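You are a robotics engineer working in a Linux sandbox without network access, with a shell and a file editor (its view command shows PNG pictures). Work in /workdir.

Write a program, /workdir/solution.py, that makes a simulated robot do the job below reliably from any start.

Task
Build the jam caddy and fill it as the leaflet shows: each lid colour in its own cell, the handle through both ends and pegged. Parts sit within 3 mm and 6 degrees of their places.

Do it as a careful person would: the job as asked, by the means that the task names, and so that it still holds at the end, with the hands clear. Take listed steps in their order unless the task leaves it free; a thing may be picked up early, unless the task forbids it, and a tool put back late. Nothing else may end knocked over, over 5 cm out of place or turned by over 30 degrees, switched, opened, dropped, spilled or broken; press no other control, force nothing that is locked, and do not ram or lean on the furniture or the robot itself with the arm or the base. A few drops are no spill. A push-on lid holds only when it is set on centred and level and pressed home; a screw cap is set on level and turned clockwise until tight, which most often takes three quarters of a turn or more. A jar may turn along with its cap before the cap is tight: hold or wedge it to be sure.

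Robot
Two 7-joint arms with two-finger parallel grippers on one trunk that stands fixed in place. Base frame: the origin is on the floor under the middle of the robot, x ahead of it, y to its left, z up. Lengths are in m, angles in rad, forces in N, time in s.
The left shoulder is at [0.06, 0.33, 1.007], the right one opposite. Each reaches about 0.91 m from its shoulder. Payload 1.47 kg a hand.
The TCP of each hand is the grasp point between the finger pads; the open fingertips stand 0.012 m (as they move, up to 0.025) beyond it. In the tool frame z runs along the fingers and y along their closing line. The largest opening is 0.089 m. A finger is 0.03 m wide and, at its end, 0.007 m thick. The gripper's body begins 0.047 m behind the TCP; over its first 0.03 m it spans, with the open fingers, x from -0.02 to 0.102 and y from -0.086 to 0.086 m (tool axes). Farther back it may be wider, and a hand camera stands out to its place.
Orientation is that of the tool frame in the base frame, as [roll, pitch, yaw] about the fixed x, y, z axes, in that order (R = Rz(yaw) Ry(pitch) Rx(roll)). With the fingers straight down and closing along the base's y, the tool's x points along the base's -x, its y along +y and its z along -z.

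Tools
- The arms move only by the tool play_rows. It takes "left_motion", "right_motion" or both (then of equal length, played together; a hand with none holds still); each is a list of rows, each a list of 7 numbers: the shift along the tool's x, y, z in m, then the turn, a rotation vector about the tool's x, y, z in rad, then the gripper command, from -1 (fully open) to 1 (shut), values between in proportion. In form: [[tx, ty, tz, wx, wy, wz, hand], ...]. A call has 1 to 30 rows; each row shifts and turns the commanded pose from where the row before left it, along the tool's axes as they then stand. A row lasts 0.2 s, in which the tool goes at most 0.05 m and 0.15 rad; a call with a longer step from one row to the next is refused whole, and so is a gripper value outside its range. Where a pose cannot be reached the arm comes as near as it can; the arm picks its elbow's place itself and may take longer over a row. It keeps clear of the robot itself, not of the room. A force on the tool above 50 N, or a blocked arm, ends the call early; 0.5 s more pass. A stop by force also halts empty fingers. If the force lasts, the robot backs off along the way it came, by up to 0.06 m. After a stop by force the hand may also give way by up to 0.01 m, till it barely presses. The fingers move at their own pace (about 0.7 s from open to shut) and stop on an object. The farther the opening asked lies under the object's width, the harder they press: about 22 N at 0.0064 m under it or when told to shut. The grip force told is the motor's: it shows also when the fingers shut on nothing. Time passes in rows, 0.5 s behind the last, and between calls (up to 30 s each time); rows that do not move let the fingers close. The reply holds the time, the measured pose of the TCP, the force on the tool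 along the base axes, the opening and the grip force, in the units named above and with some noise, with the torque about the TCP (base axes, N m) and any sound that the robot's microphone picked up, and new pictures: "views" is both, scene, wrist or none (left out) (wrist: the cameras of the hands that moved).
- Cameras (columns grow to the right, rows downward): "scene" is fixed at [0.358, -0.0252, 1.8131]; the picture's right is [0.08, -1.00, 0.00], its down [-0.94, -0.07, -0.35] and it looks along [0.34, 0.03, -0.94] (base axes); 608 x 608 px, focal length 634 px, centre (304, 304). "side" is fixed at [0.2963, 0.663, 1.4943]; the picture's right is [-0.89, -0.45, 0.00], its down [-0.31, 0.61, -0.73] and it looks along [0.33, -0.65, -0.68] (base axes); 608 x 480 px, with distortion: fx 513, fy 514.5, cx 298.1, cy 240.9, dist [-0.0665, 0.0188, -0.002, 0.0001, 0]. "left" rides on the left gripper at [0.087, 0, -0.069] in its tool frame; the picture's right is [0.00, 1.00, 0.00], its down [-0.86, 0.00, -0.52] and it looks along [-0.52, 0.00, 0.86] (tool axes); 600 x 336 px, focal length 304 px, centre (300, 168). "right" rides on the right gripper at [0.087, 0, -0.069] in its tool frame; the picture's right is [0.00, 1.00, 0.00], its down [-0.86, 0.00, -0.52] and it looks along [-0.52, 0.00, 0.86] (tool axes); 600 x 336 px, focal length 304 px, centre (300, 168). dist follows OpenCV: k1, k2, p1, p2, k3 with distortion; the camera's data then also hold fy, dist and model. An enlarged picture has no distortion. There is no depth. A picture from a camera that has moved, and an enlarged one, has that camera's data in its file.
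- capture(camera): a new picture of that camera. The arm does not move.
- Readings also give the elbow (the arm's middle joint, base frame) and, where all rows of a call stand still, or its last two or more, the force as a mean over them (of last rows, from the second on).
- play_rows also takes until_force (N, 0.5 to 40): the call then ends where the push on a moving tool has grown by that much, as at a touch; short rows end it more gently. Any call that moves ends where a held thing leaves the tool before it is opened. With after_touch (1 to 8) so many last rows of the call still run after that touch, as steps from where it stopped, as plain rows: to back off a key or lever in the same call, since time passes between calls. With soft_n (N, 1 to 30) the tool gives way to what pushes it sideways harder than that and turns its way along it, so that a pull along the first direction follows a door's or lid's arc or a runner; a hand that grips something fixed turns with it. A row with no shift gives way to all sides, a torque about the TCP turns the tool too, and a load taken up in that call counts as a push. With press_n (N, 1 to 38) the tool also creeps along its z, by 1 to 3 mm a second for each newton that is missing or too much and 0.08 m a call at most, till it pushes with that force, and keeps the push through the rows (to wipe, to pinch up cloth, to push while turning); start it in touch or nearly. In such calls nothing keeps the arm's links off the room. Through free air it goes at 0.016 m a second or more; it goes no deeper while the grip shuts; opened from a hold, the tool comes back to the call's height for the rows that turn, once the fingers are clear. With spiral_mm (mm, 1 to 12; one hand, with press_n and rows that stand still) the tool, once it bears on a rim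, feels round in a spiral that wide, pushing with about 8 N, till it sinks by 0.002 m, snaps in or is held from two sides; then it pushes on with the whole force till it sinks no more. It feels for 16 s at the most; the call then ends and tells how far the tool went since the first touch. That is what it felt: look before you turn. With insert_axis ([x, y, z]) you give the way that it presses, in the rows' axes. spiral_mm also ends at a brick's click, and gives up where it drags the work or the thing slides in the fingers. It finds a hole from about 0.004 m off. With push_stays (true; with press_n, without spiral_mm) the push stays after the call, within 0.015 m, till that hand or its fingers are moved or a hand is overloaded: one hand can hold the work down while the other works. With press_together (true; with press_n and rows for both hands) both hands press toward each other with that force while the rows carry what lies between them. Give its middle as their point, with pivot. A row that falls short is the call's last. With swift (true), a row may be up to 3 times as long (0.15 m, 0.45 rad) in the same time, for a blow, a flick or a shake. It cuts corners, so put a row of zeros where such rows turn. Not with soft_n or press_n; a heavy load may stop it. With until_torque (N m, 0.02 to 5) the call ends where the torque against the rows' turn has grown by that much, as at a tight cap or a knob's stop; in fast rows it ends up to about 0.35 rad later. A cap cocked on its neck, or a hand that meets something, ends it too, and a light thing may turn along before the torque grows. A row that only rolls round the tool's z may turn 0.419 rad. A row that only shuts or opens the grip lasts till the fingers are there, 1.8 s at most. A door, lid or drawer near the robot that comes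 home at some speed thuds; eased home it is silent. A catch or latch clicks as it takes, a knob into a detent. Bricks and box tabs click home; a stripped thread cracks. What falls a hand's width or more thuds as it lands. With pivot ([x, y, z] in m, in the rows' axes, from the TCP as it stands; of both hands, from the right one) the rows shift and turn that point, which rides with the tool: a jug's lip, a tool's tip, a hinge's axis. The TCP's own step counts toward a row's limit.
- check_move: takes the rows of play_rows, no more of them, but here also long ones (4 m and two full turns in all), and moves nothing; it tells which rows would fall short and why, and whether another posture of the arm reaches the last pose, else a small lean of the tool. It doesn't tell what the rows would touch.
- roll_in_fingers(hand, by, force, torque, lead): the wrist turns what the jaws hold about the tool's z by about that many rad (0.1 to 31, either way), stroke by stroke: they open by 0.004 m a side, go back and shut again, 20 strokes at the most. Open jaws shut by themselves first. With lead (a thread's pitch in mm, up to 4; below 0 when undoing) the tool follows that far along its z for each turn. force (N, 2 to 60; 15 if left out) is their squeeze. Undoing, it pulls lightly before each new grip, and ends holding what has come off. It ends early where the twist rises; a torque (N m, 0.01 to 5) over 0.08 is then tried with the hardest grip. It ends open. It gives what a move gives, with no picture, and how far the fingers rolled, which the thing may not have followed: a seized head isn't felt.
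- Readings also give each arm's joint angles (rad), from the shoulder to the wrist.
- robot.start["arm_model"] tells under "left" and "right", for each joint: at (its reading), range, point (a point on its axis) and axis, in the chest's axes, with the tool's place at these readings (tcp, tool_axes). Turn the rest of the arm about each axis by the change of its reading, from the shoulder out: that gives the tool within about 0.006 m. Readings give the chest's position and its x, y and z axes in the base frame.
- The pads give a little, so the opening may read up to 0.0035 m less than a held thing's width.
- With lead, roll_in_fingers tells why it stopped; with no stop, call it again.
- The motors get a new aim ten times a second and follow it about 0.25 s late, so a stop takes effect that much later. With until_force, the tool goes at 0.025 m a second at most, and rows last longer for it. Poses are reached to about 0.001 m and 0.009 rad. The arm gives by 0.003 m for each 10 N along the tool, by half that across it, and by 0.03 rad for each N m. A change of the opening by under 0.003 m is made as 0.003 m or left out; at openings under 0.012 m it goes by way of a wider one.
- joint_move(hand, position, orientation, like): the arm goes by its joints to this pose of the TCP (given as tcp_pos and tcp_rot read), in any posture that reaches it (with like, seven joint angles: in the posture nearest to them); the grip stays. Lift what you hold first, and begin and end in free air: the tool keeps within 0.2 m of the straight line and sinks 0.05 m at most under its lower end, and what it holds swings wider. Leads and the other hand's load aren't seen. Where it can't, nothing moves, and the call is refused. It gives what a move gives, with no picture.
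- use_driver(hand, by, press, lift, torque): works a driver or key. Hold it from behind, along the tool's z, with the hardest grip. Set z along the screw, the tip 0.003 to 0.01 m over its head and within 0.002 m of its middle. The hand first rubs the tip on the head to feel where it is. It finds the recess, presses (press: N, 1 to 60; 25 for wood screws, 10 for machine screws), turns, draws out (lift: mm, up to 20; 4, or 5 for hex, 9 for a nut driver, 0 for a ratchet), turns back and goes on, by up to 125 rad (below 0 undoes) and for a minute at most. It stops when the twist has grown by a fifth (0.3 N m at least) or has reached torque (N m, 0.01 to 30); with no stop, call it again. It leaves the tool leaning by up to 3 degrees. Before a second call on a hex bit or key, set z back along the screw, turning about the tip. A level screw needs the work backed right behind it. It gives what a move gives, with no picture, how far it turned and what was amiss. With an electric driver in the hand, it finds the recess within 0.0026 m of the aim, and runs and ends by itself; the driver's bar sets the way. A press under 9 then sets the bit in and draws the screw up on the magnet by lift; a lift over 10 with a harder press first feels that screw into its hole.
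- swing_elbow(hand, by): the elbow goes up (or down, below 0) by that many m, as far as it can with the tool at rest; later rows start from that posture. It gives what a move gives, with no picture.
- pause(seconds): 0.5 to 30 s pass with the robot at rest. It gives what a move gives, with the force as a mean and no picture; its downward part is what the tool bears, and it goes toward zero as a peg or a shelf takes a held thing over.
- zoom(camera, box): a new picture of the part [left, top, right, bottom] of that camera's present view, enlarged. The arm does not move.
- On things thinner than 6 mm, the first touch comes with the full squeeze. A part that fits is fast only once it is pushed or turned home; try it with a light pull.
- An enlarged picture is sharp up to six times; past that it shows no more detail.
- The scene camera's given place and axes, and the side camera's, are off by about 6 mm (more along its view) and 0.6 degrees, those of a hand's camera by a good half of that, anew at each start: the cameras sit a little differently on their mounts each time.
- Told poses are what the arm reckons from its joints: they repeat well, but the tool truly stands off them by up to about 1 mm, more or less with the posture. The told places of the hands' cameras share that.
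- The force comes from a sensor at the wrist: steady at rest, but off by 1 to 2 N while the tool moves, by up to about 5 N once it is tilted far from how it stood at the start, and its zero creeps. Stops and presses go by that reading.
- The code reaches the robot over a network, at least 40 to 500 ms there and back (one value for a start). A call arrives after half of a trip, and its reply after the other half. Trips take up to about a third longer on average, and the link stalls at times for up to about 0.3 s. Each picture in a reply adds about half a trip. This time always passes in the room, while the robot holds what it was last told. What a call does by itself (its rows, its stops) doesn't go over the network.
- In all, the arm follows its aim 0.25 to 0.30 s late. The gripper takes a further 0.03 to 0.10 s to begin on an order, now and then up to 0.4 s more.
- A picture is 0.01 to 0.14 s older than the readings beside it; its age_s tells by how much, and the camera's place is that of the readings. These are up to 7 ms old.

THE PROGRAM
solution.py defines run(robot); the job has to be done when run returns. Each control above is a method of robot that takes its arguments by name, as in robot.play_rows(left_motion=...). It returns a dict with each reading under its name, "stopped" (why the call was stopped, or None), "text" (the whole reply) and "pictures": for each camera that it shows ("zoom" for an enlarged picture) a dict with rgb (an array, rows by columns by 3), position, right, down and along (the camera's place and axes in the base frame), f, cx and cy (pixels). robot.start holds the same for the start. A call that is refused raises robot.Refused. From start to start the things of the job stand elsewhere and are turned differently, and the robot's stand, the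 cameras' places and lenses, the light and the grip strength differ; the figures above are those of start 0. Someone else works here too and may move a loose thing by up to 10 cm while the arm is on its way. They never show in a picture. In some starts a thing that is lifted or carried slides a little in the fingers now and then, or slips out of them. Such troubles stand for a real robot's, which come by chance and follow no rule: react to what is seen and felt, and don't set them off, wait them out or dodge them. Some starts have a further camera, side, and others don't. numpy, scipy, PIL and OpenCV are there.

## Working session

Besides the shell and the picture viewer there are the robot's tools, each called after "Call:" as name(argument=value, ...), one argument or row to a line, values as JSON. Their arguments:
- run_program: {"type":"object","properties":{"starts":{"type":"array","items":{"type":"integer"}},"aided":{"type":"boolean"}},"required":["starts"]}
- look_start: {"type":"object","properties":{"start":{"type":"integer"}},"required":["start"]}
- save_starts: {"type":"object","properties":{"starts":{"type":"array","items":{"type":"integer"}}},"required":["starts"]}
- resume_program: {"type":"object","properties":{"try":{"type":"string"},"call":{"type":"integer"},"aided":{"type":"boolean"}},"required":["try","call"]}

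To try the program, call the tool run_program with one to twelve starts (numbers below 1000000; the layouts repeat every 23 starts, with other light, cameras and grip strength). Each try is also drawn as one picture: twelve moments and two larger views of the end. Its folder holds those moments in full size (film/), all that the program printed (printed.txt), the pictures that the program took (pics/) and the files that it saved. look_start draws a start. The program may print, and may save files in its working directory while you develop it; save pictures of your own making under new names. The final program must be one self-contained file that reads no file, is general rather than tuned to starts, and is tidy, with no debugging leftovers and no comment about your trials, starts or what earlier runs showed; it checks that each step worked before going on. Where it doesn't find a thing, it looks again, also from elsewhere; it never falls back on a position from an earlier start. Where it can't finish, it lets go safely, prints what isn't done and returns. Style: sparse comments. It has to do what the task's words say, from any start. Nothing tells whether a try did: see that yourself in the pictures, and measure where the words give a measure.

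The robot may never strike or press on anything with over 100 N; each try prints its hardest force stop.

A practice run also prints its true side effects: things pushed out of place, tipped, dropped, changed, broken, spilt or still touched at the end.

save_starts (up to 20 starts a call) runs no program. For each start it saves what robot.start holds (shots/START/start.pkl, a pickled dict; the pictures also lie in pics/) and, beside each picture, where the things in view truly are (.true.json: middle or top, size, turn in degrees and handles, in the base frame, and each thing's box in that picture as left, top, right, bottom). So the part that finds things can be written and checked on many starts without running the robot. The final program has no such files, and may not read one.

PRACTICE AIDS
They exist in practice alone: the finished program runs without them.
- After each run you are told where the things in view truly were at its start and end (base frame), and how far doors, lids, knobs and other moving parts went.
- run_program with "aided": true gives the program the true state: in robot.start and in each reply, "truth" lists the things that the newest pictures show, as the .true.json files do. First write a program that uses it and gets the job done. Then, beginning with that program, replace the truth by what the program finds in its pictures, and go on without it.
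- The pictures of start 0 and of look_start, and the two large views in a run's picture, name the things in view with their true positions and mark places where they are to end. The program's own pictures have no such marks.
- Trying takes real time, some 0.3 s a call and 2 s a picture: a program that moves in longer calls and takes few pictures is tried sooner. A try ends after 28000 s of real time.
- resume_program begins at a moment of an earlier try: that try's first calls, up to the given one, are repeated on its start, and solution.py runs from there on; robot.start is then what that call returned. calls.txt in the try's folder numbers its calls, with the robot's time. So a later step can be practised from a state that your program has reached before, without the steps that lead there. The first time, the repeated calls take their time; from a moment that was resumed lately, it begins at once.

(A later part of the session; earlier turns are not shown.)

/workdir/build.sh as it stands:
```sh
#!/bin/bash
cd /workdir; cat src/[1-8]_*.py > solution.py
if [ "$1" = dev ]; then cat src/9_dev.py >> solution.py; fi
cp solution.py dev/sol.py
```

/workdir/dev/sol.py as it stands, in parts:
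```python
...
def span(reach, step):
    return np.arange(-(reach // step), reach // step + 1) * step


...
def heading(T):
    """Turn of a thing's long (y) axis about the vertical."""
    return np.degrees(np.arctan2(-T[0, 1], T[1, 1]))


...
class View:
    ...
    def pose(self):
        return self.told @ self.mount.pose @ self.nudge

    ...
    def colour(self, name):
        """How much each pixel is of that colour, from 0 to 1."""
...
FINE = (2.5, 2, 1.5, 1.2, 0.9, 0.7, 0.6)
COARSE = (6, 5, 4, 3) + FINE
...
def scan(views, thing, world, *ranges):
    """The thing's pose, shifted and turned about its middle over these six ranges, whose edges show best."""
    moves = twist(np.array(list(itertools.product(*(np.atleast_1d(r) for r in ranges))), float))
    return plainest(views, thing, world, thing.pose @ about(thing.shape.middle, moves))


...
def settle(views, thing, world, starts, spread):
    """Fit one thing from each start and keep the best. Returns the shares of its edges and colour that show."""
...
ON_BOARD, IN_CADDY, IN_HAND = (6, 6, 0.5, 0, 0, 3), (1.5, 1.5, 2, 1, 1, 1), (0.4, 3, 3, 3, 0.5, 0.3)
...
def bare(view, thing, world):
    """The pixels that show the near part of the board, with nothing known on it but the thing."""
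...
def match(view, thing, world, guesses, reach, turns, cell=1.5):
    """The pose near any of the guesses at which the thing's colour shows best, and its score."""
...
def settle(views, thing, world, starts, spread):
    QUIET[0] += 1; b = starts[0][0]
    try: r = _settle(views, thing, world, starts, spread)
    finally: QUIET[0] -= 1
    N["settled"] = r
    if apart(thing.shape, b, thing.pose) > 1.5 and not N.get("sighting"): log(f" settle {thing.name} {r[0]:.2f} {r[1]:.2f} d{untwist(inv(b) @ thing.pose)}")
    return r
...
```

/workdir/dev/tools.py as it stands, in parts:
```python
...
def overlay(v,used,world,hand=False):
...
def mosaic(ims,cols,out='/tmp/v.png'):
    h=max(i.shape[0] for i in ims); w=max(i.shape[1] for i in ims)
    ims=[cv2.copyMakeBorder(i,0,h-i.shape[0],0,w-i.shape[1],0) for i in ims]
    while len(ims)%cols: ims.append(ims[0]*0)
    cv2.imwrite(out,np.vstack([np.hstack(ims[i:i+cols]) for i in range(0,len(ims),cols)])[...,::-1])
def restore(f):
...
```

Call:
run_program(
  starts=[15,24,25,26,27,28,29,30,31,33],
  aided=true,
)

```text
start 15: the program ran to its end; ended at 820 s after 403 calls; force stops 0; side effects: none; picture: runs/018_start15/film.png
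truly, at the start (base frame, m): caddy frame middle [0.734, 0.021, 0.795], turned -91.0 degrees; side slat middle [0.589, 0.323, 0.748], turned -91.0 degrees; side slat middle [0.644, 0.322, 0.748], turned -91.0 degrees; long divider middle [0.702, 0.321, 0.748], turned -91.0 degrees; short divider middle [0.762, 0.39, 0.748], turned -91.0 degrees; short divider middle [0.76, 0.245, 0.748], turned -91.0 degrees; strawberry jam jar middle [0.669, -0.273, 0.76], turned -116.0 degrees; apricot jam jar middle [0.582, -0.357, 0.76], turned -99.0 degrees; plum jam jar middle [0.67, -0.188, 0.76], turned -82.0 degrees; gooseberry jam jar middle [0.584, -0.272, 0.76], turned -115.0 degrees; blueberry jam jar middle [0.667, -0.358, 0.76], turned -98.0 degrees; lemon jam jar middle [0.585, -0.187, 0.76], turned -81.0 degrees; handle bar middle [0.749, -0.27, 0.749], turned -91.0 degrees; peg middle [0.591, 0.183, 0.752], turned -91.0 degrees; peg middle [0.661, 0.182, 0.752], turned -91.0 degrees; scrap tin middle [0.715, 0.71, 0.734], turned -90.0 degrees
truly, at the end (base frame, m): caddy frame middle [0.622, 0.04, 0.795], turned -90.0 degrees; side slat middle [0.589, 0.323, 0.748], turned -91.0 degrees; side slat middle [0.644, 0.322, 0.748], turned -91.0 degrees; long divider middle [0.742, 0.331, 0.745], turned -91.0 degrees; short divider middle [0.763, 0.39, 0.748], turned -91.0 degrees; short divider middle [0.761, 0.245, 0.748], turned -91.0 degrees; strawberry jam jar middle [0.669, -0.273, 0.76], turned -116.0 degrees; apricot jam jar middle [0.582, -0.357, 0.76], turned -99.0 degrees; plum jam jar middle [0.67, -0.188, 0.76], turned -82.0 degrees; gooseberry jam jar middle [0.584, -0.272, 0.76], turned -115.0 degrees; blueberry jam jar middle [0.667, -0.358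, 0.76], turned -98.0 degrees; lemon jam jar middle [0.585, -0.187, 0.76], turned -81.0 degrees; handle bar middle [0.749, -0.27, 0.749], turned -91.0 degrees; peg middle [0.591, 0.183, 0.752], turned -91.0 degrees; peg middle [0.661, 0.182, 0.752], turned -91.0 degrees; cream work board middle [0.794, 0.02, 0.738], turned -91.0 degrees
Trying again: the long divider has slipped from the fingers.
Trying again: the long divider is not to be found.
Trying again: the long divider is not to be found.
Trying again: the long divider is not to be found.
Trying again: the long divider is not to be found.
The caddy is built and filled.

start 24: the program ran to its end; ended at 489 s after 271 calls; force stops 0; side effects: none; picture: runs/018_start24/film.png
truly, at the start (base frame, m): caddy frame middle [0.743, 0.02, 0.795], turned -87.0 degrees; side slat middle [0.576, 0.311, 0.748], turned -87.0 degrees; side slat middle [0.631, 0.314, 0.748], turned -87.0 degrees; long divider middle [0.689, 0.317, 0.748], turned -87.0 degrees; short divider middle [0.744, 0.39, 0.748], turned -87.0 degrees; short divider middle [0.752, 0.245, 0.748], turned -87.0 degrees; strawberry jam jar middle [0.7, -0.278, 0.76], turned -112.0 degrees; apricot jam jar middle [0.62, -0.368, 0.76], turned -95.0 degrees; plum jam jar middle [0.695, -0.193, 0.76], turned -78.0 degrees; gooseberry jam jar middle [0.615, -0.283, 0.76], turned -111.0 degrees; blueberry jam jar middle [0.705, -0.363, 0.76], turned -94.0 degrees; lemon jam jar middle [0.61, -0.198, 0.76], turned -77.0 degrees; handle bar middle [0.779, -0.269, 0.749], turned -87.0 degrees; peg middle [0.589, 0.171, 0.752], turned -87.0 degrees; peg middle [0.659, 0.175, 0.752], turned -87.0 degrees
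truly, at the end (base frame, m): caddy frame middle [0.637, -0.011, 0.795], turned -90.0 degrees; side slat middle [0.576, 0.311, 0.748], turned -87.0 degrees; side slat middle [0.631, 0.314, 0.748], turned -87.0 degrees; long divider middle [0.637, -0.011, 0.756], turned -90.0 degrees; short divider middle [0.637, -0.039, 0.756], turned 180.0 degrees; short divider middle [0.637, 0.017, 0.756], turned 1.0 degrees; strawberry jam jar middle [0.7, -0.278, 0.76], turned -112.0 degrees; apricot jam jar middle [0.62, -0.368, 0.76], turned -95.0 degrees; plum jam jar middle [0.695, -0.194, 0.76], turned -78.0 degrees; gooseberry jam jar middle [0.615, -0.283, 0.76], turned -111.0 degrees; blueberry jam jar middle [0.705, -0.363, 0.76], turned -94.0 degrees; lemon jam jar middle [0.61, -0.198, 0.76], turned -77.0 degrees; handle bar middle [0.779, -0.269, 0.749], turned -87.0 degrees; peg middle [0.589, 0.171, 0.752], turned -87.0 degrees; peg middle [0.659, 0.175, 0.752], turned -87.0 degrees; cream work board middle [0.803, 0.023, 0.738], turned -87.0 degrees
Trying again: the long divider has slipped from the fingers.
Trying again: the short divider has slipped from the fingers.
Trying again: the short divider has slipped from the fingers.
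The caddy is built and filled.

start 25: the program ran to its end; ended at 960 s after 486 calls; force stops 0; side effects: none; picture: runs/018_start25/film.png
truly, at the start (base frame, m): caddy frame middle [0.716, 0.061, 0.795], turned -89.0 degrees; side slat middle [0.559, 0.358, 0.748], turned -89.0 degrees; side slat middle [0.614, 0.359, 0.748], turned -89.0 degrees; long divider middle [0.672, 0.36, 0.748], turned -89.0 degrees; short divider middle [0.73, 0.431, 0.748], turned -89.0 degrees; short divider middle [0.733, 0.286, 0.748], turned -89.0 degrees; strawberry jam jar middle [0.662, -0.235, 0.76], turned -114.0 degrees; apricot jam jar middle [0.579, -0.322, 0.76], turned -97.0 degrees; plum jam jar middle [0.66, -0.15, 0.76], turned -80.0 degrees; gooseberry jam jar middle [0.577, -0.237, 0.76], turned -113.0 degrees; blueberry jam jar middle [0.664, -0.32, 0.76], turned -96.0 degrees; lemon jam jar middle [0.575, -0.152, 0.76], turned -79.0 degrees; handle bar middle [0.742, -0.229, 0.749], turned -89.0 degrees; peg middle [0.567, 0.218, 0.752], turned -89.0 degrees; peg middle [0.637, 0.219, 0.752], turned -89.0 degrees; cream work board middle [0.776, 0.062, 0.738], turned -89.0 degrees
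truly, at the end (base frame, m): caddy frame middle [0.601, 0.048, 0.795], turned -90.0 degrees; side slat middle [0.559, 0.358, 0.748], turned -89.0 degrees; side slat middle [0.614, 0.359, 0.748], turned -89.0 degrees; long divider middle [0.601, 0.048, 0.756], turned -90.0 degrees; short divider middle [0.601, 0.02, 0.756], turned 0.0 degrees; short divider middle [0.601, 0.076, 0.756], turned 0.0 degrees; strawberry jam jar middle [0.662, -0.235, 0.76], turned -114.0 degrees; apricot jam jar middle [0.579, -0.322, 0.76], turned -97.0 degrees; plum jam jar middle [0.66, -0.15, 0.76], turned -80.0 degrees; gooseberry jam jar middle [0.577, -0.237, 0.76], turned -113.0 degrees; blueberry jam jar middle [0.664, -0.32, 0.76], turned -96.0 degrees; lemon jam jar middle [0.575, -0.152, 0.76], turned -79.0 degrees; handle bar middle [0.742, -0.229, 0.749], turned -89.0 degrees; peg middle [0.567, 0.218, 0.752], turned -89.0 degrees; peg middle [0.637, 0.219, 0.752], turned -89.0 degrees; cream work board middle [0.776, 0.062, 0.738], turned -89.0 degrees
Trying again: the long divider has slipped from the fingers.
Trying again: the short divider has slipped from the fingers.
Trying again: the short divider has slipped from the fingers.
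Trying again: the short divider is not to be seen.
Trying again: the short divider has slipped from the fingers.
The caddy is built and filled.

start 26: the program ran to its end; ended at 775 s after 377 calls; force stops 0; side effects: none; picture: runs/018_start26/film.png
truly, at the start (base frame, m): caddy frame middle [0.745, -0.028, 0.795], turned -92.0 degrees; side slat middle [0.606, 0.277, 0.748], turned -92.0 degrees; side slat middle [0.661, 0.275, 0.748], turned -92.0 degrees; long divider middle [0.719, 0.273, 0.748], turned -92.0 degrees; short divider middle [0.78, 0.341, 0.748], turned -92.0 degrees; short divider middle [0.775, 0.196, 0.748], turned -92.0 degrees; strawberry jam jar middle [0.675, -0.321, 0.76], turned -117.0 degrees; apricot jam jar middle [0.587, -0.403, 0.76], turned -100.0 degrees; plum jam jar middle [0.678, -0.236, 0.76], turned -83.0 degrees; gooseberry jam jar middle [0.59, -0.318, 0.76], turned -116.0 degrees; blueberry jam jar middle [0.672, -0.406, 0.76], turned -99.0 degrees; lemon jam jar middle [0.593, -0.233, 0.76], turned -82.0 degrees; handle bar middle [0.755, -0.319, 0.749], turned -92.0 degrees; peg middle [0.606, 0.137, 0.752], turned -92.0 degrees; peg middle [0.676, 0.134, 0.752], turned -92.0 degrees
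truly, at the end (base frame, m): caddy frame middle [0.625, -0.027, 0.795], turned -90.0 degrees; side slat middle [0.684, -0.026, 0.756], turned -90.0 degrees; side slat middle [0.566, -0.027, 0.756], turned -90.0 degrees; long divider middle [0.625, -0.027, 0.756], turned -90.0 degrees; short divider middle [0.78, 0.341, 0.748], turned -92.0 degrees; short divider middle [0.625, -0.055, 0.756], turned -180.0 degrees; strawberry jam jar middle [0.675, -0.321, 0.76], turned -117.0 degrees; apricot jam jar middle [0.587, -0.403, 0.76], turned -100.0 degrees; plum jam jar middle [0.678, -0.236, 0.76], turned -83.0 degrees; gooseberry jam jar middle [0.59, -0.318, 0.76], turned -116.0 degrees; blueberry jam jar middle [0.672, -0.406, 0.76], turned -99.0 degrees; lemon jam jar middle [0.593, -0.233, 0.76], turned -82.0 degrees; handle bar middle [0.755, -0.319, 0.749], turned -92.0 degrees; peg middle [0.606, 0.137, 0.752], turned -92.0 degrees; peg middle [0.676, 0.134, 0.752], turned -92.0 degrees; cream work board middle [0.805, -0.03, 0.738], turned -92.0 degrees
Trying again: the slat has slipped from the fingers.
Trying again: the slat has slipped from the fingers.
Trying again: the long divider has slipped from the fingers.
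Trying again: the short divider has slipped from the fingers.
The caddy is built and filled.

start 27: the program ran to its end; ended at 925 s after 471 calls; force stops 0; side effects: none; picture: runs/018_start27/film.png
truly, at the start (base frame, m): caddy frame middle [0.731, -0.01, 0.795], turned -92.0 degrees; side slat middle [0.589, 0.294, 0.748], turned -92.0 degrees; side slat middle [0.644, 0.293, 0.748], turned -92.0 degrees; long divider middle [0.702, 0.291, 0.748], turned -92.0 degrees; short divider middle [0.763, 0.359, 0.748], turned -92.0 degrees; short divider middle [0.759, 0.214, 0.748], turned -92.0 degrees; strawberry jam jar middle [0.663, -0.303, 0.76], turned -117.0 degrees; apricot jam jar middle [0.576, -0.386, 0.76], turned -100.0 degrees; plum jam jar middle [0.665, -0.218, 0.76], turned -83.0 degrees; gooseberry jam jar middle [0.578, -0.301, 0.76], turned -116.0 degrees; blueberry jam jar middle [0.661, -0.388, 0.76], turned -99.0 degrees; lemon jam jar middle [0.58, -0.216, 0.76], turned -82.0 degrees; handle bar middle [0.743, -0.3, 0.749], turned -92.0 degrees; peg middle [0.59, 0.154, 0.752], turned -92.0 degrees; peg middle [0.66, 0.152, 0.752], turned -92.0 degrees
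truly, at the end (base frame, m): caddy frame middle [0.585, -0.015, 0.795], turned -90.0 degrees; side slat middle [0.589, 0.294, 0.748], turned -92.0 degrees; side slat middle [0.644, 0.293, 0.748], turned -92.0 degrees; long divider middle [0.702, 0.291, 0.748], turned -92.0 degrees; short divider middle [0.763, 0.359, 0.748], turned -92.0 degrees; short divider middle [0.759, 0.214, 0.748], turned -92.0 degrees; strawberry jam jar middle [0.553, 0.039, 0.768], turned -100.0 degrees; apricot jam jar middle [0.555, -0.017, 0.768], turned -35.0 degrees; plum jam jar middle [0.554, -0.07, 0.768], turned -85.0 degrees; gooseberry jam jar middle [0.578, -0.301, 0.76], turned -116.0 degrees; blueberry jam jar middle [0.661, -0.388, 0.76], turned -99.0 degrees; lemon jam jar middle [0.615, -0.069, 0.768], turned -52.0 degrees; handle bar middle [0.743, -0.3, 0.749], turned -92.0 degrees; peg middle [0.59, 0.154, 0.752], turned -92.0 degrees; peg middle [0.66, 0.152, 0.752], turned -92.0 degrees; cream work board middle [0.791, -0.012, 0.738], turned -92.0 degrees
Trying again: the purple jar has slipped from the fingers.
Trying again: the orange jar has slipped from the fingers.
Trying again: the orange jar is not where it should be.
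Trying again: the red jar has slipped from the fingers.
Trying again: the yellow jar has slipped from the fingers.
Trying again: the yellow jar has slipped from the fingers.
The caddy is built and filled.

start 28: the program ran to its end; ended at 1333 s after 599 calls; force stops 0; side effects: jc apricot on the floor; jc plum was dropped, not set down; jc apricot was dropped, not set down; jc lemon was dropped, not set down; jc strawberry was dropped, not set down; picture: runs/018_start28/film.png
truly, at the start (base frame, m): caddy frame middle [0.724, -0.042, 0.795], turned -93.0 degrees; side slat middle [0.587, 0.264, 0.748], turned -93.0 degrees; side slat middle [0.642, 0.262, 0.748], turned -93.0 degrees; long divider middle [0.7, 0.259, 0.748], turned -93.0 degrees; short divider middle [0.763, 0.326, 0.748], turned -93.0 degrees; short divider middle [0.756, 0.181, 0.748], turned -93.0 degrees; strawberry jam jar middle [0.65, -0.334, 0.76], turned -118.0 degrees; apricot jam jar middle [0.562, -0.415, 0.76], turned -101.0 degrees; plum jam jar middle [0.654, -0.249, 0.76], turned -84.0 degrees; gooseberry jam jar middle [0.565, -0.33, 0.76], turned -117.0 degrees; blueberry jam jar middle [0.646, -0.419, 0.76], turned -100.0 degrees; lemon jam jar middle [0.569, -0.245, 0.76], turned -83.0 degrees; handle bar middle [0.73, -0.333, 0.749], turned -93.0 degrees; peg middle [0.586, 0.124, 0.752], turned -93.0 degrees; peg middle [0.656, 0.121, 0.752], turned -93.0 degrees
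truly, at the end (base frame, m): caddy frame middle [0.619, -0.04, 0.795], turned -90.0 degrees; side slat middle [0.587, 0.264, 0.748], turned -93.0 degrees; side slat middle [0.642, 0.262, 0.748], turned -93.0 degrees; long divider middle [0.7, 0.259, 0.748], turned -93.0 degrees; short divider middle [0.763, 0.326, 0.748], turned -93.0 degrees; short divider middle [0.756, 0.181, 0.748], turned -93.0 degrees; strawberry jam jar middle [0.589, 0.016, 0.768], turned -122.0 degrees; apricot jam jar middle [0.419, -0.441, 0.027], turned 85.0 degrees; plum jam jar middle [0.589, -0.096, 0.768], turned 45.0 degrees; gooseberry jam jar middle [0.561, -0.341, 0.76], turned -116.0 degrees; blueberry jam jar middle [0.646, -0.419, 0.76], turned -100.0 degrees; lemon jam jar middle [0.649, -0.097, 0.768], turned 138.0 degrees; handle bar middle [0.73, -0.333, 0.749], turned -93.0 degrees; peg middle [0.586, 0.124, 0.752], turned -93.0 degrees; peg middle [0.656, 0.121, 0.752], turned -93.0 degrees; cream work board middle [0.784, -0.045, 0.738], turned -93.0 degrees
Trying again: the purple jar has slipped from the fingers.
Trying again: the orange jar has slipped from the fingers.
Trying again: the orange jar is not to be found.
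Trying again: the orange jar is not to be found.
Trying again: the orange jar is not to be found.
Trying again: the orange jar is not to be found.
Trying again: the red jar has slipped from the fingers.
Trying again: the yellow jar has slipped from the fingers.
The caddy is built and filled.

start 29: the program ran to its end; ended at 734 s after 474 calls; force stops 0; side effects: none; picture: runs/018_start29/film.png
truly, at the start (base frame, m): caddy frame middle [0.742, 0.017, 0.795], turned -89.0 degrees; side slat middle [0.589, 0.316, 0.748], turned -89.0 degrees; side slat middle [0.644, 0.316, 0.748], turned -89.0 degrees; long divider middle [0.702, 0.317, 0.748], turned -89.0 degrees; short divider middle [0.76, 0.387, 0.748], turned -89.0 degrees; short divider middle [0.762, 0.242, 0.748], turned -89.0 degrees; strawberry jam jar middle [0.685, -0.278, 0.76], turned -114.0 degrees; apricot jam jar middle [0.601, -0.364, 0.76], turned -97.0 degrees; plum jam jar middle [0.684, -0.193, 0.76], turned -80.0 degrees; gooseberry jam jar middle [0.6, -0.279, 0.76], turned -113.0 degrees; blueberry jam jar middle [0.686, -0.363, 0.76], turned -96.0 degrees; lemon jam jar middle [0.599, -0.194, 0.76], turned -79.0 degrees; handle bar middle [0.765, -0.273, 0.749], turned -89.0 degrees; peg middle [0.595, 0.176, 0.752], turned -89.0 degrees; peg middle [0.665, 0.176, 0.752], turned -89.0 degrees
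truly, at the end (base frame, m): caddy frame middle [0.647, 0.043, 0.795], turned -79.0 degrees; side slat middle [0.589, 0.316, 0.748], turned -89.0 degrees; side slat middle [0.644, 0.316, 0.748], turned -89.0 degrees; long divider middle [0.702, 0.317, 0.748], turned -89.0 degrees; short divider middle [0.76, 0.387, 0.748], turned -89.0 degrees; short divider middle [0.762, 0.242, 0.748], turned -89.0 degrees; strawberry jam jar middle [0.685, -0.278, 0.76], turned -114.0 degrees; apricot jam jar middle [0.601, -0.364, 0.76], turned -97.0 degrees; plum jam jar middle [0.684, -0.193, 0.76], turned -80.0 degrees; gooseberry jam jar middle [0.6, -0.279, 0.76], turned -113.0 degrees; blueberry jam jar middle [0.686, -0.363, 0.76], turned -96.0 degrees; lemon jam jar middle [0.599, -0.194, 0.76], turned -79.0 degrees; handle bar middle [0.647, 0.042, 0.838], turned -79.0 degrees; peg middle [0.628, 0.142, 0.844], turned -129.0 degrees; peg middle [0.685, 0.172, 0.738], turned -54.0 degrees; cream work board middle [0.802, 0.018, 0.738], turned -89.0 degrees
Trying again: the handle has slipped from the fingers.
Trying again: the fingers do not get hold of the handle.
Trying again: the peg has slipped from the fingers.
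Trying again: the peg has slipped from the fingers.
Trying again: the left hand does not get where it is sent.
Trying again: the left hand does not come free.
Trying again: the frame cannot be brought within reach.
Trying again: the frame cannot be brought within reach.
The caddy is built and filled.

start 30: the program ran to its end; ended at 125 s after 83 calls; force stops 0; side effects: none; picture: runs/018_start30/film.png
truly, at the start (base frame, m): caddy frame middle [0.737, -0.038, 0.795], turned -92.0 degrees; side slat middle [0.597, 0.267, 0.748], turned -92.0 degrees; side slat middle [0.652, 0.265, 0.748], turned -92.0 degrees; long divider middle [0.71, 0.263, 0.748], turned -92.0 degrees; short divider middle [0.771, 0.331, 0.748], turned -92.0 degrees; short divider middle [0.767, 0.186, 0.748], turned -92.0 degrees; strawberry jam jar middle [0.667, -0.331, 0.76], turned -117.0 degrees; apricot jam jar middle [0.579, -0.413, 0.76], turned -100.0 degrees; plum jam jar middle [0.67, -0.246, 0.76], turned -83.0 degrees; gooseberry jam jar middle [0.582, -0.328, 0.76], turned -116.0 degrees; blueberry jam jar middle [0.664, -0.415, 0.76], turned -99.0 degrees; lemon jam jar middle [0.585, -0.243, 0.76], turned -82.0 degrees; handle bar middle [0.747, -0.328, 0.749], turned -92.0 degrees; peg middle [0.597, 0.127, 0.752], turned -92.0 degrees; peg middle [0.667, 0.125, 0.752], turned -92.0 degrees; cream work board middle [0.797, -0.04, 0.738], turned -92.0 degrees
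truly, at the end (base frame, m): caddy frame middle [0.737, -0.038, 0.795], turned -92.0 degrees; side slat middle [0.597, 0.267, 0.748], turned -92.0 degrees; side slat middle [0.652, 0.265, 0.748], turned -92.0 degrees; long divider middle [0.71, 0.263, 0.748], turned -92.0 degrees; short divider middle [0.771, 0.331, 0.748], turned -92.0 degrees; short divider middle [0.767, 0.186, 0.748], turned -92.0 degrees; strawberry jam jar middle [0.667, -0.331, 0.76], turned -117.0 degrees; apricot jam jar middle [0.579, -0.413, 0.76], turned -100.0 degrees; plum jam jar middle [0.67, -0.246, 0.76], turned -83.0 degrees; gooseberry jam jar middle [0.582, -0.328, 0.76], turned -116.0 degrees; blueberry jam jar middle [0.664, -0.415, 0.76], turned -99.0 degrees; lemon jam jar middle [0.585, -0.243, 0.76], turned -82.0 degrees; handle bar middle [0.747, -0.328, 0.749], turned -92.0 degrees; peg middle [0.597, 0.127, 0.752], turned -92.0 degrees; peg middle [0.667, 0.125, 0.752], turned -92.0 degrees; cream work board middle [0.797, -0.04, 0.738], turned -92.0 degrees
Trying again: the frame is not to be seen.
Trying again: the frame is not to be seen.
Trying again: the frame is not to be seen.
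Trying again: the frame is not to be seen.
Trying again: the frame is not to be seen.
Not done, because the frame is not to be seen. Still to be set in: every part.

start 31: the program ran to its end; ended at 693 s after 317 calls; force stops 0; side effects: none; picture: runs/018_start31/film.png
truly, at the start (base frame, m): caddy frame middle [0.732, -0.077, 0.795], turned -93.0 degrees; side slat middle [0.601, 0.232, 0.748], turned -93.0 degrees; side slat middle [0.656, 0.228, 0.748], turned -93.0 degrees; long divider middle [0.714, 0.225, 0.748], turned -93.0 degrees; short divider middle [0.777, 0.291, 0.748], turned -93.0 degrees; short divider middle [0.768, 0.146, 0.748], turned -93.0 degrees; strawberry jam jar middle [0.655, -0.368, 0.76], turned -118.0 degrees; apricot jam jar middle [0.565, -0.447, 0.76], turned -101.0 degrees; plum jam jar middle [0.66, -0.283, 0.76], turned -84.0 degrees; gooseberry jam jar middle [0.57, -0.363, 0.76], turned -117.0 degrees; blueberry jam jar middle [0.65, -0.453, 0.76], turned -100.0 degrees; lemon jam jar middle [0.575, -0.278, 0.76], turned -83.0 degrees; handle bar middle [0.735, -0.368, 0.749], turned -93.0 degrees; peg middle [0.597, 0.092, 0.752], turned -93.0 degrees; peg middle [0.667, 0.087, 0.752], turned -93.0 degrees
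truly, at the end (base frame, m): caddy frame middle [0.602, -0.072, 0.795], turned -90.0 degrees; side slat middle [0.601, 0.232, 0.748], turned -93.0 degrees; side slat middle [0.656, 0.228, 0.748], turned -93.0 degrees; long divider middle [0.714, 0.225, 0.748], turned -93.0 degrees; short divider middle [0.777, 0.291, 0.748], turned -93.0 degrees; short divider middle [0.768, 0.146, 0.748], turned -93.0 degrees; strawberry jam jar middle [0.655, -0.368, 0.76], turned -118.0 degrees; apricot jam jar middle [0.565, -0.447, 0.76], turned -101.0 degrees; plum jam jar middle [0.66, -0.283, 0.76], turned -84.0 degrees; gooseberry jam jar middle [0.57, -0.363, 0.76], turned -117.0 degrees; blueberry jam jar middle [0.649, -0.453, 0.76], turned -100.0 degrees; lemon jam jar middle [0.575, -0.278, 0.76], turned -83.0 degrees; handle bar middle [0.601, -0.071, 0.838], turned 90.0 degrees; peg middle [0.601, 0.031, 0.844], turned -22.0 degrees; peg middle [0.601, -0.173, 0.844], turned -74.0 degrees; cream work board middle [0.792, -0.081, 0.738], turned -93.0 degrees
Trying again: the handle has slipped from the fingers.
Trying again: the peg has slipped from the fingers.
Trying again: the peg has slipped from the fingers.
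The caddy is built and filled.

start 33: the program ran to its end; ended at 722 s after 353 calls; force stops 0; side effects: none; picture: runs/018_start33/film.png
truly, at the start (base frame, m): caddy frame middle [0.731, -0.041, 0.795], turned -88.0 degrees; side slat middle [0.571, 0.254, 0.748], turned -88.0 degrees; side slat middle [0.626, 0.255, 0.748], turned -88.0 degrees; long divider middle [0.684, 0.257, 0.748], turned -88.0 degrees; short divider middle [0.74, 0.329, 0.748], turned -88.0 degrees; short divider middle [0.745, 0.184, 0.748], turned -88.0 degrees; strawberry jam jar middle [0.681, -0.338, 0.76], turned -113.0 degrees; apricot jam jar middle [0.599, -0.426, 0.76], turned -96.0 degrees; plum jam jar middle [0.678, -0.253, 0.76], turned -79.0 degrees; gooseberry jam jar middle [0.596, -0.341, 0.76], turned -112.0 degrees; blueberry jam jar middle [0.684, -0.423, 0.76], turned -95.0 degrees; lemon jam jar middle [0.593, -0.256, 0.76], turned -78.0 degrees; handle bar middle [0.761, -0.33, 0.749], turned -88.0 degrees; peg middle [0.581, 0.114, 0.752], turned -88.0 degrees; peg middle [0.651, 0.116, 0.752], turned -88.0 degrees
truly, at the end (base frame, m): caddy frame middle [0.624, -0.06, 0.795], turned -90.0 degrees; side slat middle [0.571, 0.254, 0.748], turned -88.0 degrees; side slat middle [0.626, 0.255, 0.748], turned -88.0 degrees; long divider middle [0.684, 0.257, 0.748], turned -88.0 degrees; short divider middle [0.74, 0.329, 0.748], turned -88.0 degrees; short divider middle [0.745, 0.184, 0.748], turned -88.0 degrees; strawberry jam jar middle [0.681, -0.338, 0.76], turned -113.0 degrees; apricot jam jar middle [0.599, -0.426, 0.76], turned -96.0 degrees; plum jam jar middle [0.678, -0.253, 0.76], turned -79.0 degrees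; gooseberry jam jar middle [0.596, -0.341, 0.76], turned -112.0 degrees; blueberry jam jar middle [0.684, -0.423, 0.76], turned -95.0 degrees; lemon jam jar middle [0.593, -0.256, 0.76], turned -78.0 degrees; handle bar middle [0.624, -0.059, 0.838], turned 91.0 degrees; peg middle [0.622, 0.043, 0.844], turned -40.0 degrees; peg middle [0.849, 0.055, 0.738], turned 9.0 degrees; cream work board middle [0.791, -0.039, 0.738], turned -88.0 degrees
Trying again: the peg has slipped from the fingers.
Trying again: the peg has slipped from the fingers.
Trying again: the peg is not to be seen.
Trying again: the peg is not to be seen.
Trying again: there is no way to take the peg.
Trying again: there is no way to take the peg.
The caddy is built and filled.
```

```bash
cd /workdir && grep -v "^  #" runs/018_start30/log.txt | head -20 | cut -c1-170; ls runs/018_start30/*.pkl | head -3; cd dev; python3 - <<'E'
from tools import *
import glob
V,U,W,_,_=restore(sorted(glob.glob('../runs/018_start30/sight*.pkl'))[0]); v=V[0]
sc=cv2.imread(sorted(glob.glob('../runs/018_start30/pics/*scene.png'))[1])[...,::-1].copy()
mosaic([sc,overlay(v,U,W),np.dstack([v.colour('wood')*255]*3).astype(np.uint8)],3)
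print([(t.name,t.pose[:2,3].round()) for t in W])
E
```

```text
PLAN 30 {'drop': {'11': 8, '12': 2, '13': 6}, 'skip': [0, 1, 2, 3, 4, 5, 6, 7, 8, 9, 10]}
survey  [call 0, 0s]
draw_frame_near  [call 6, 22s]
 sight5 frame r30 False 0.38 0.67 (719.0,-44.3,731.0 h-2.00 t0.0) moved 0.0
 sight5 frame r130 False 0.34 0.67 (719.0,-44.3,731.0 h-2.00 t0.0) moved 0.0
TROUBLE the frame is not to be seen
clear_hands  [call 8, 34s]
survey  [call 15, 55s]
draw_frame_near  [call 19, 66s]
 sight10 frame r30 False 0.36 0.67 (719.0,-44.3,731.0 h-2.00 t0.0) moved 0.0
 sight10 frame r130 False 0.31 0.67 (719.0,-44.3,731.0 h-2.00 t0.0) moved 0.0
TROUBLE the frame is not to be seen
clear_hands  [call 21, 77s]
survey  [call 28, 98s]
draw_frame_near  [call 32, 108s]
 sight15 frame r30 False 0.39 0.67 (719.0,-44.3,731.0 h-2.00 t0.0) moved 0.0
 sight15 frame r130 False 0.35 0.67 (719.0,-44.3,731.0 h-2.00 t0.0) moved 0.0
TROUBLE the frame is not to be seen
clear_hands  [call 34, 118s]
survey  [call 41, 139s]
runs/018_start30/end.pkl
runs/018_start30/sight005.pkl
runs/018_start30/sight010.pkl
[('board', array([781., -48.])), ('frame', array([719., -44.])), ('handle', array([ 727., -336.])), ('red jar', array([ 647., -336.])), ('orange jar', array([ 558., -419.])), ('yellow jar', array([ 565., -249.])), ('green jar', array([ 563., -334.])), ('blue jar', array([ 644., -421.])), ('purple jar', array([ 650., -253.])), ('slat', array([637., 260.])), ('slat', array([581., 262.])), ('long divider', array([695., 257.])), ('short divider', array([751., 180.])), ('short divider', array([756., 324.])), ('peg', array([650., 119.])), ('peg', array([582., 121.]))]
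```

View /tmp/v.png

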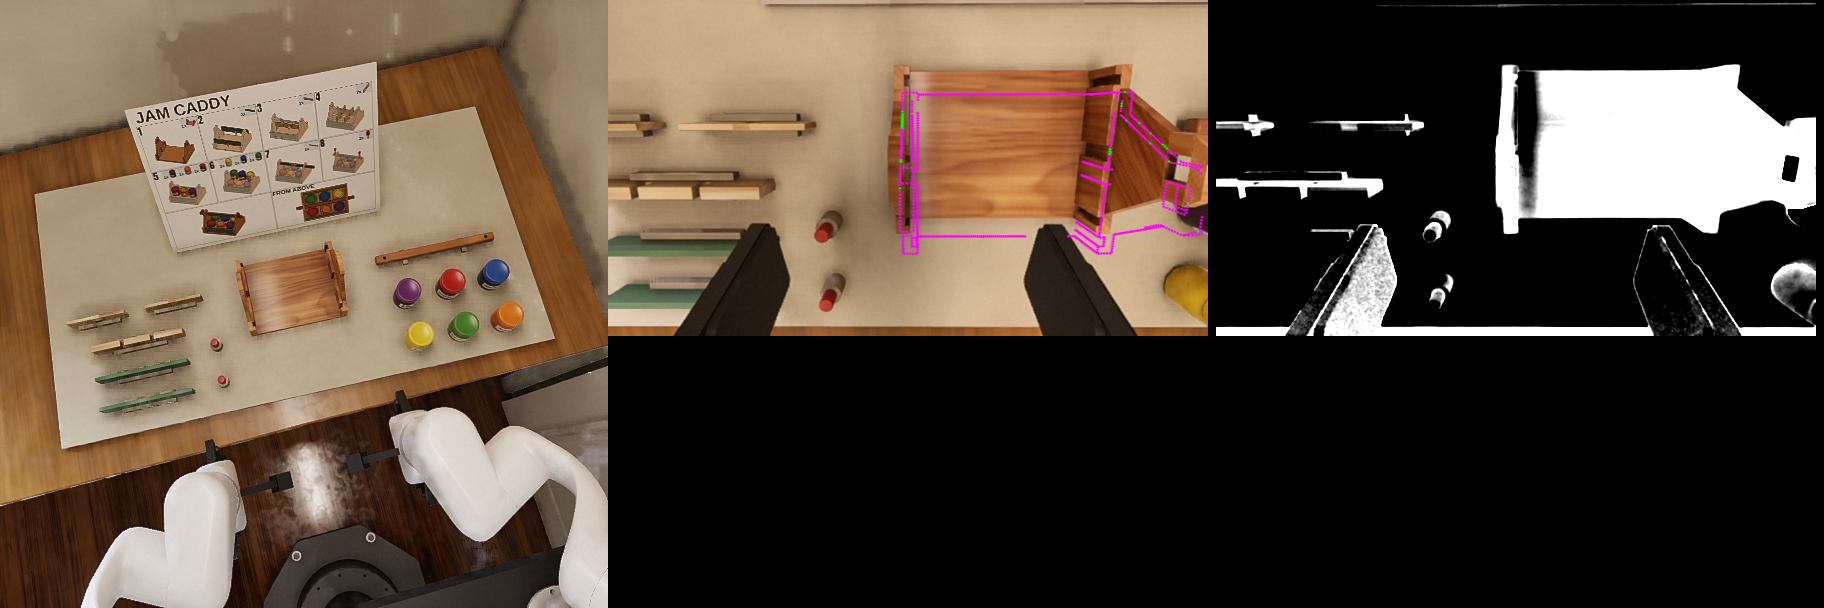

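```bash
cd /workdir && ./build.sh && cd dev; python3 - <<'E'
from tools import *
import glob,time
V,U,W,_,_=restore(sorted(glob.glob('../runs/018_start30/sight*.pkl'))[0]); v=V[0]; t=U[0]; b=t.pose
def d(T): return T[:3,3].round(1),round(heading(T),1)
s,sc=match(v,t,W,[b],30,span(6,2),1.0); print(d(s),sc)
s,sc=match(v,t,W,[b],130,span(90,5),2.0); print(d(s),sc)
t0=time.time(); s=scan([v],t,W,span(30,1.5),span(30,1.5),0,0,0,span(4,1)); print(d(s),time.time()-t0); print(settle([v],t,W,[(s,FINE)],ON_BOARD),d(t.pose))
t.pose=b; t0=time.time(); s=scan([v],t,W,span(130,3),span(130,3),0,0,0,span(30,3)); print(d(s),time.time()-t0); print(settle([v],t,W,[(s,COARSE)],ON_BOARD),d(t.pose))
mosaic([(v.colour('wood')*bare(v,t,W)*200+bare(v,t,W)*55).astype(np.uint8)[...,None].repeat(3,2)],1)
E
```

```text
(array([735. , -65.3, 731. ]), np.float64(-2.0)) 0.7395707705898864
(array([735. , -66.3, 731. ]), np.float64(-2.0)) 0.764956715111635
(array([740.2, -39. , 731. ]), np.float64(-2.0)) 0.37272143363952637
(np.float64(0.8891336270190896), np.float32(0.6666667)) (array([740.2, -38.8, 734.5]), np.float64(-2.2))
(array([740.2, -39. , 731. ]), np.float64(-2.0)) 3.6686222553253174
(np.float64(0.8906020558002937), np.float32(0.6666667)) (array([740.2, -38.8, 734.5]), np.float64(-2.2))
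```

```bash
cd /workdir && wc -l src/*.py && ls
```

```text
  267 src/1_geometry.py
  340 src/2_vision.py
  209 src/3_arm.py
  162 src/4_world.py
  776 src/5_job.py
  133 src/9_dev.py
 1887 total
build.sh
dev
fit001.pkl
keep
pics
runs
shots
solution.py
src
start0
```

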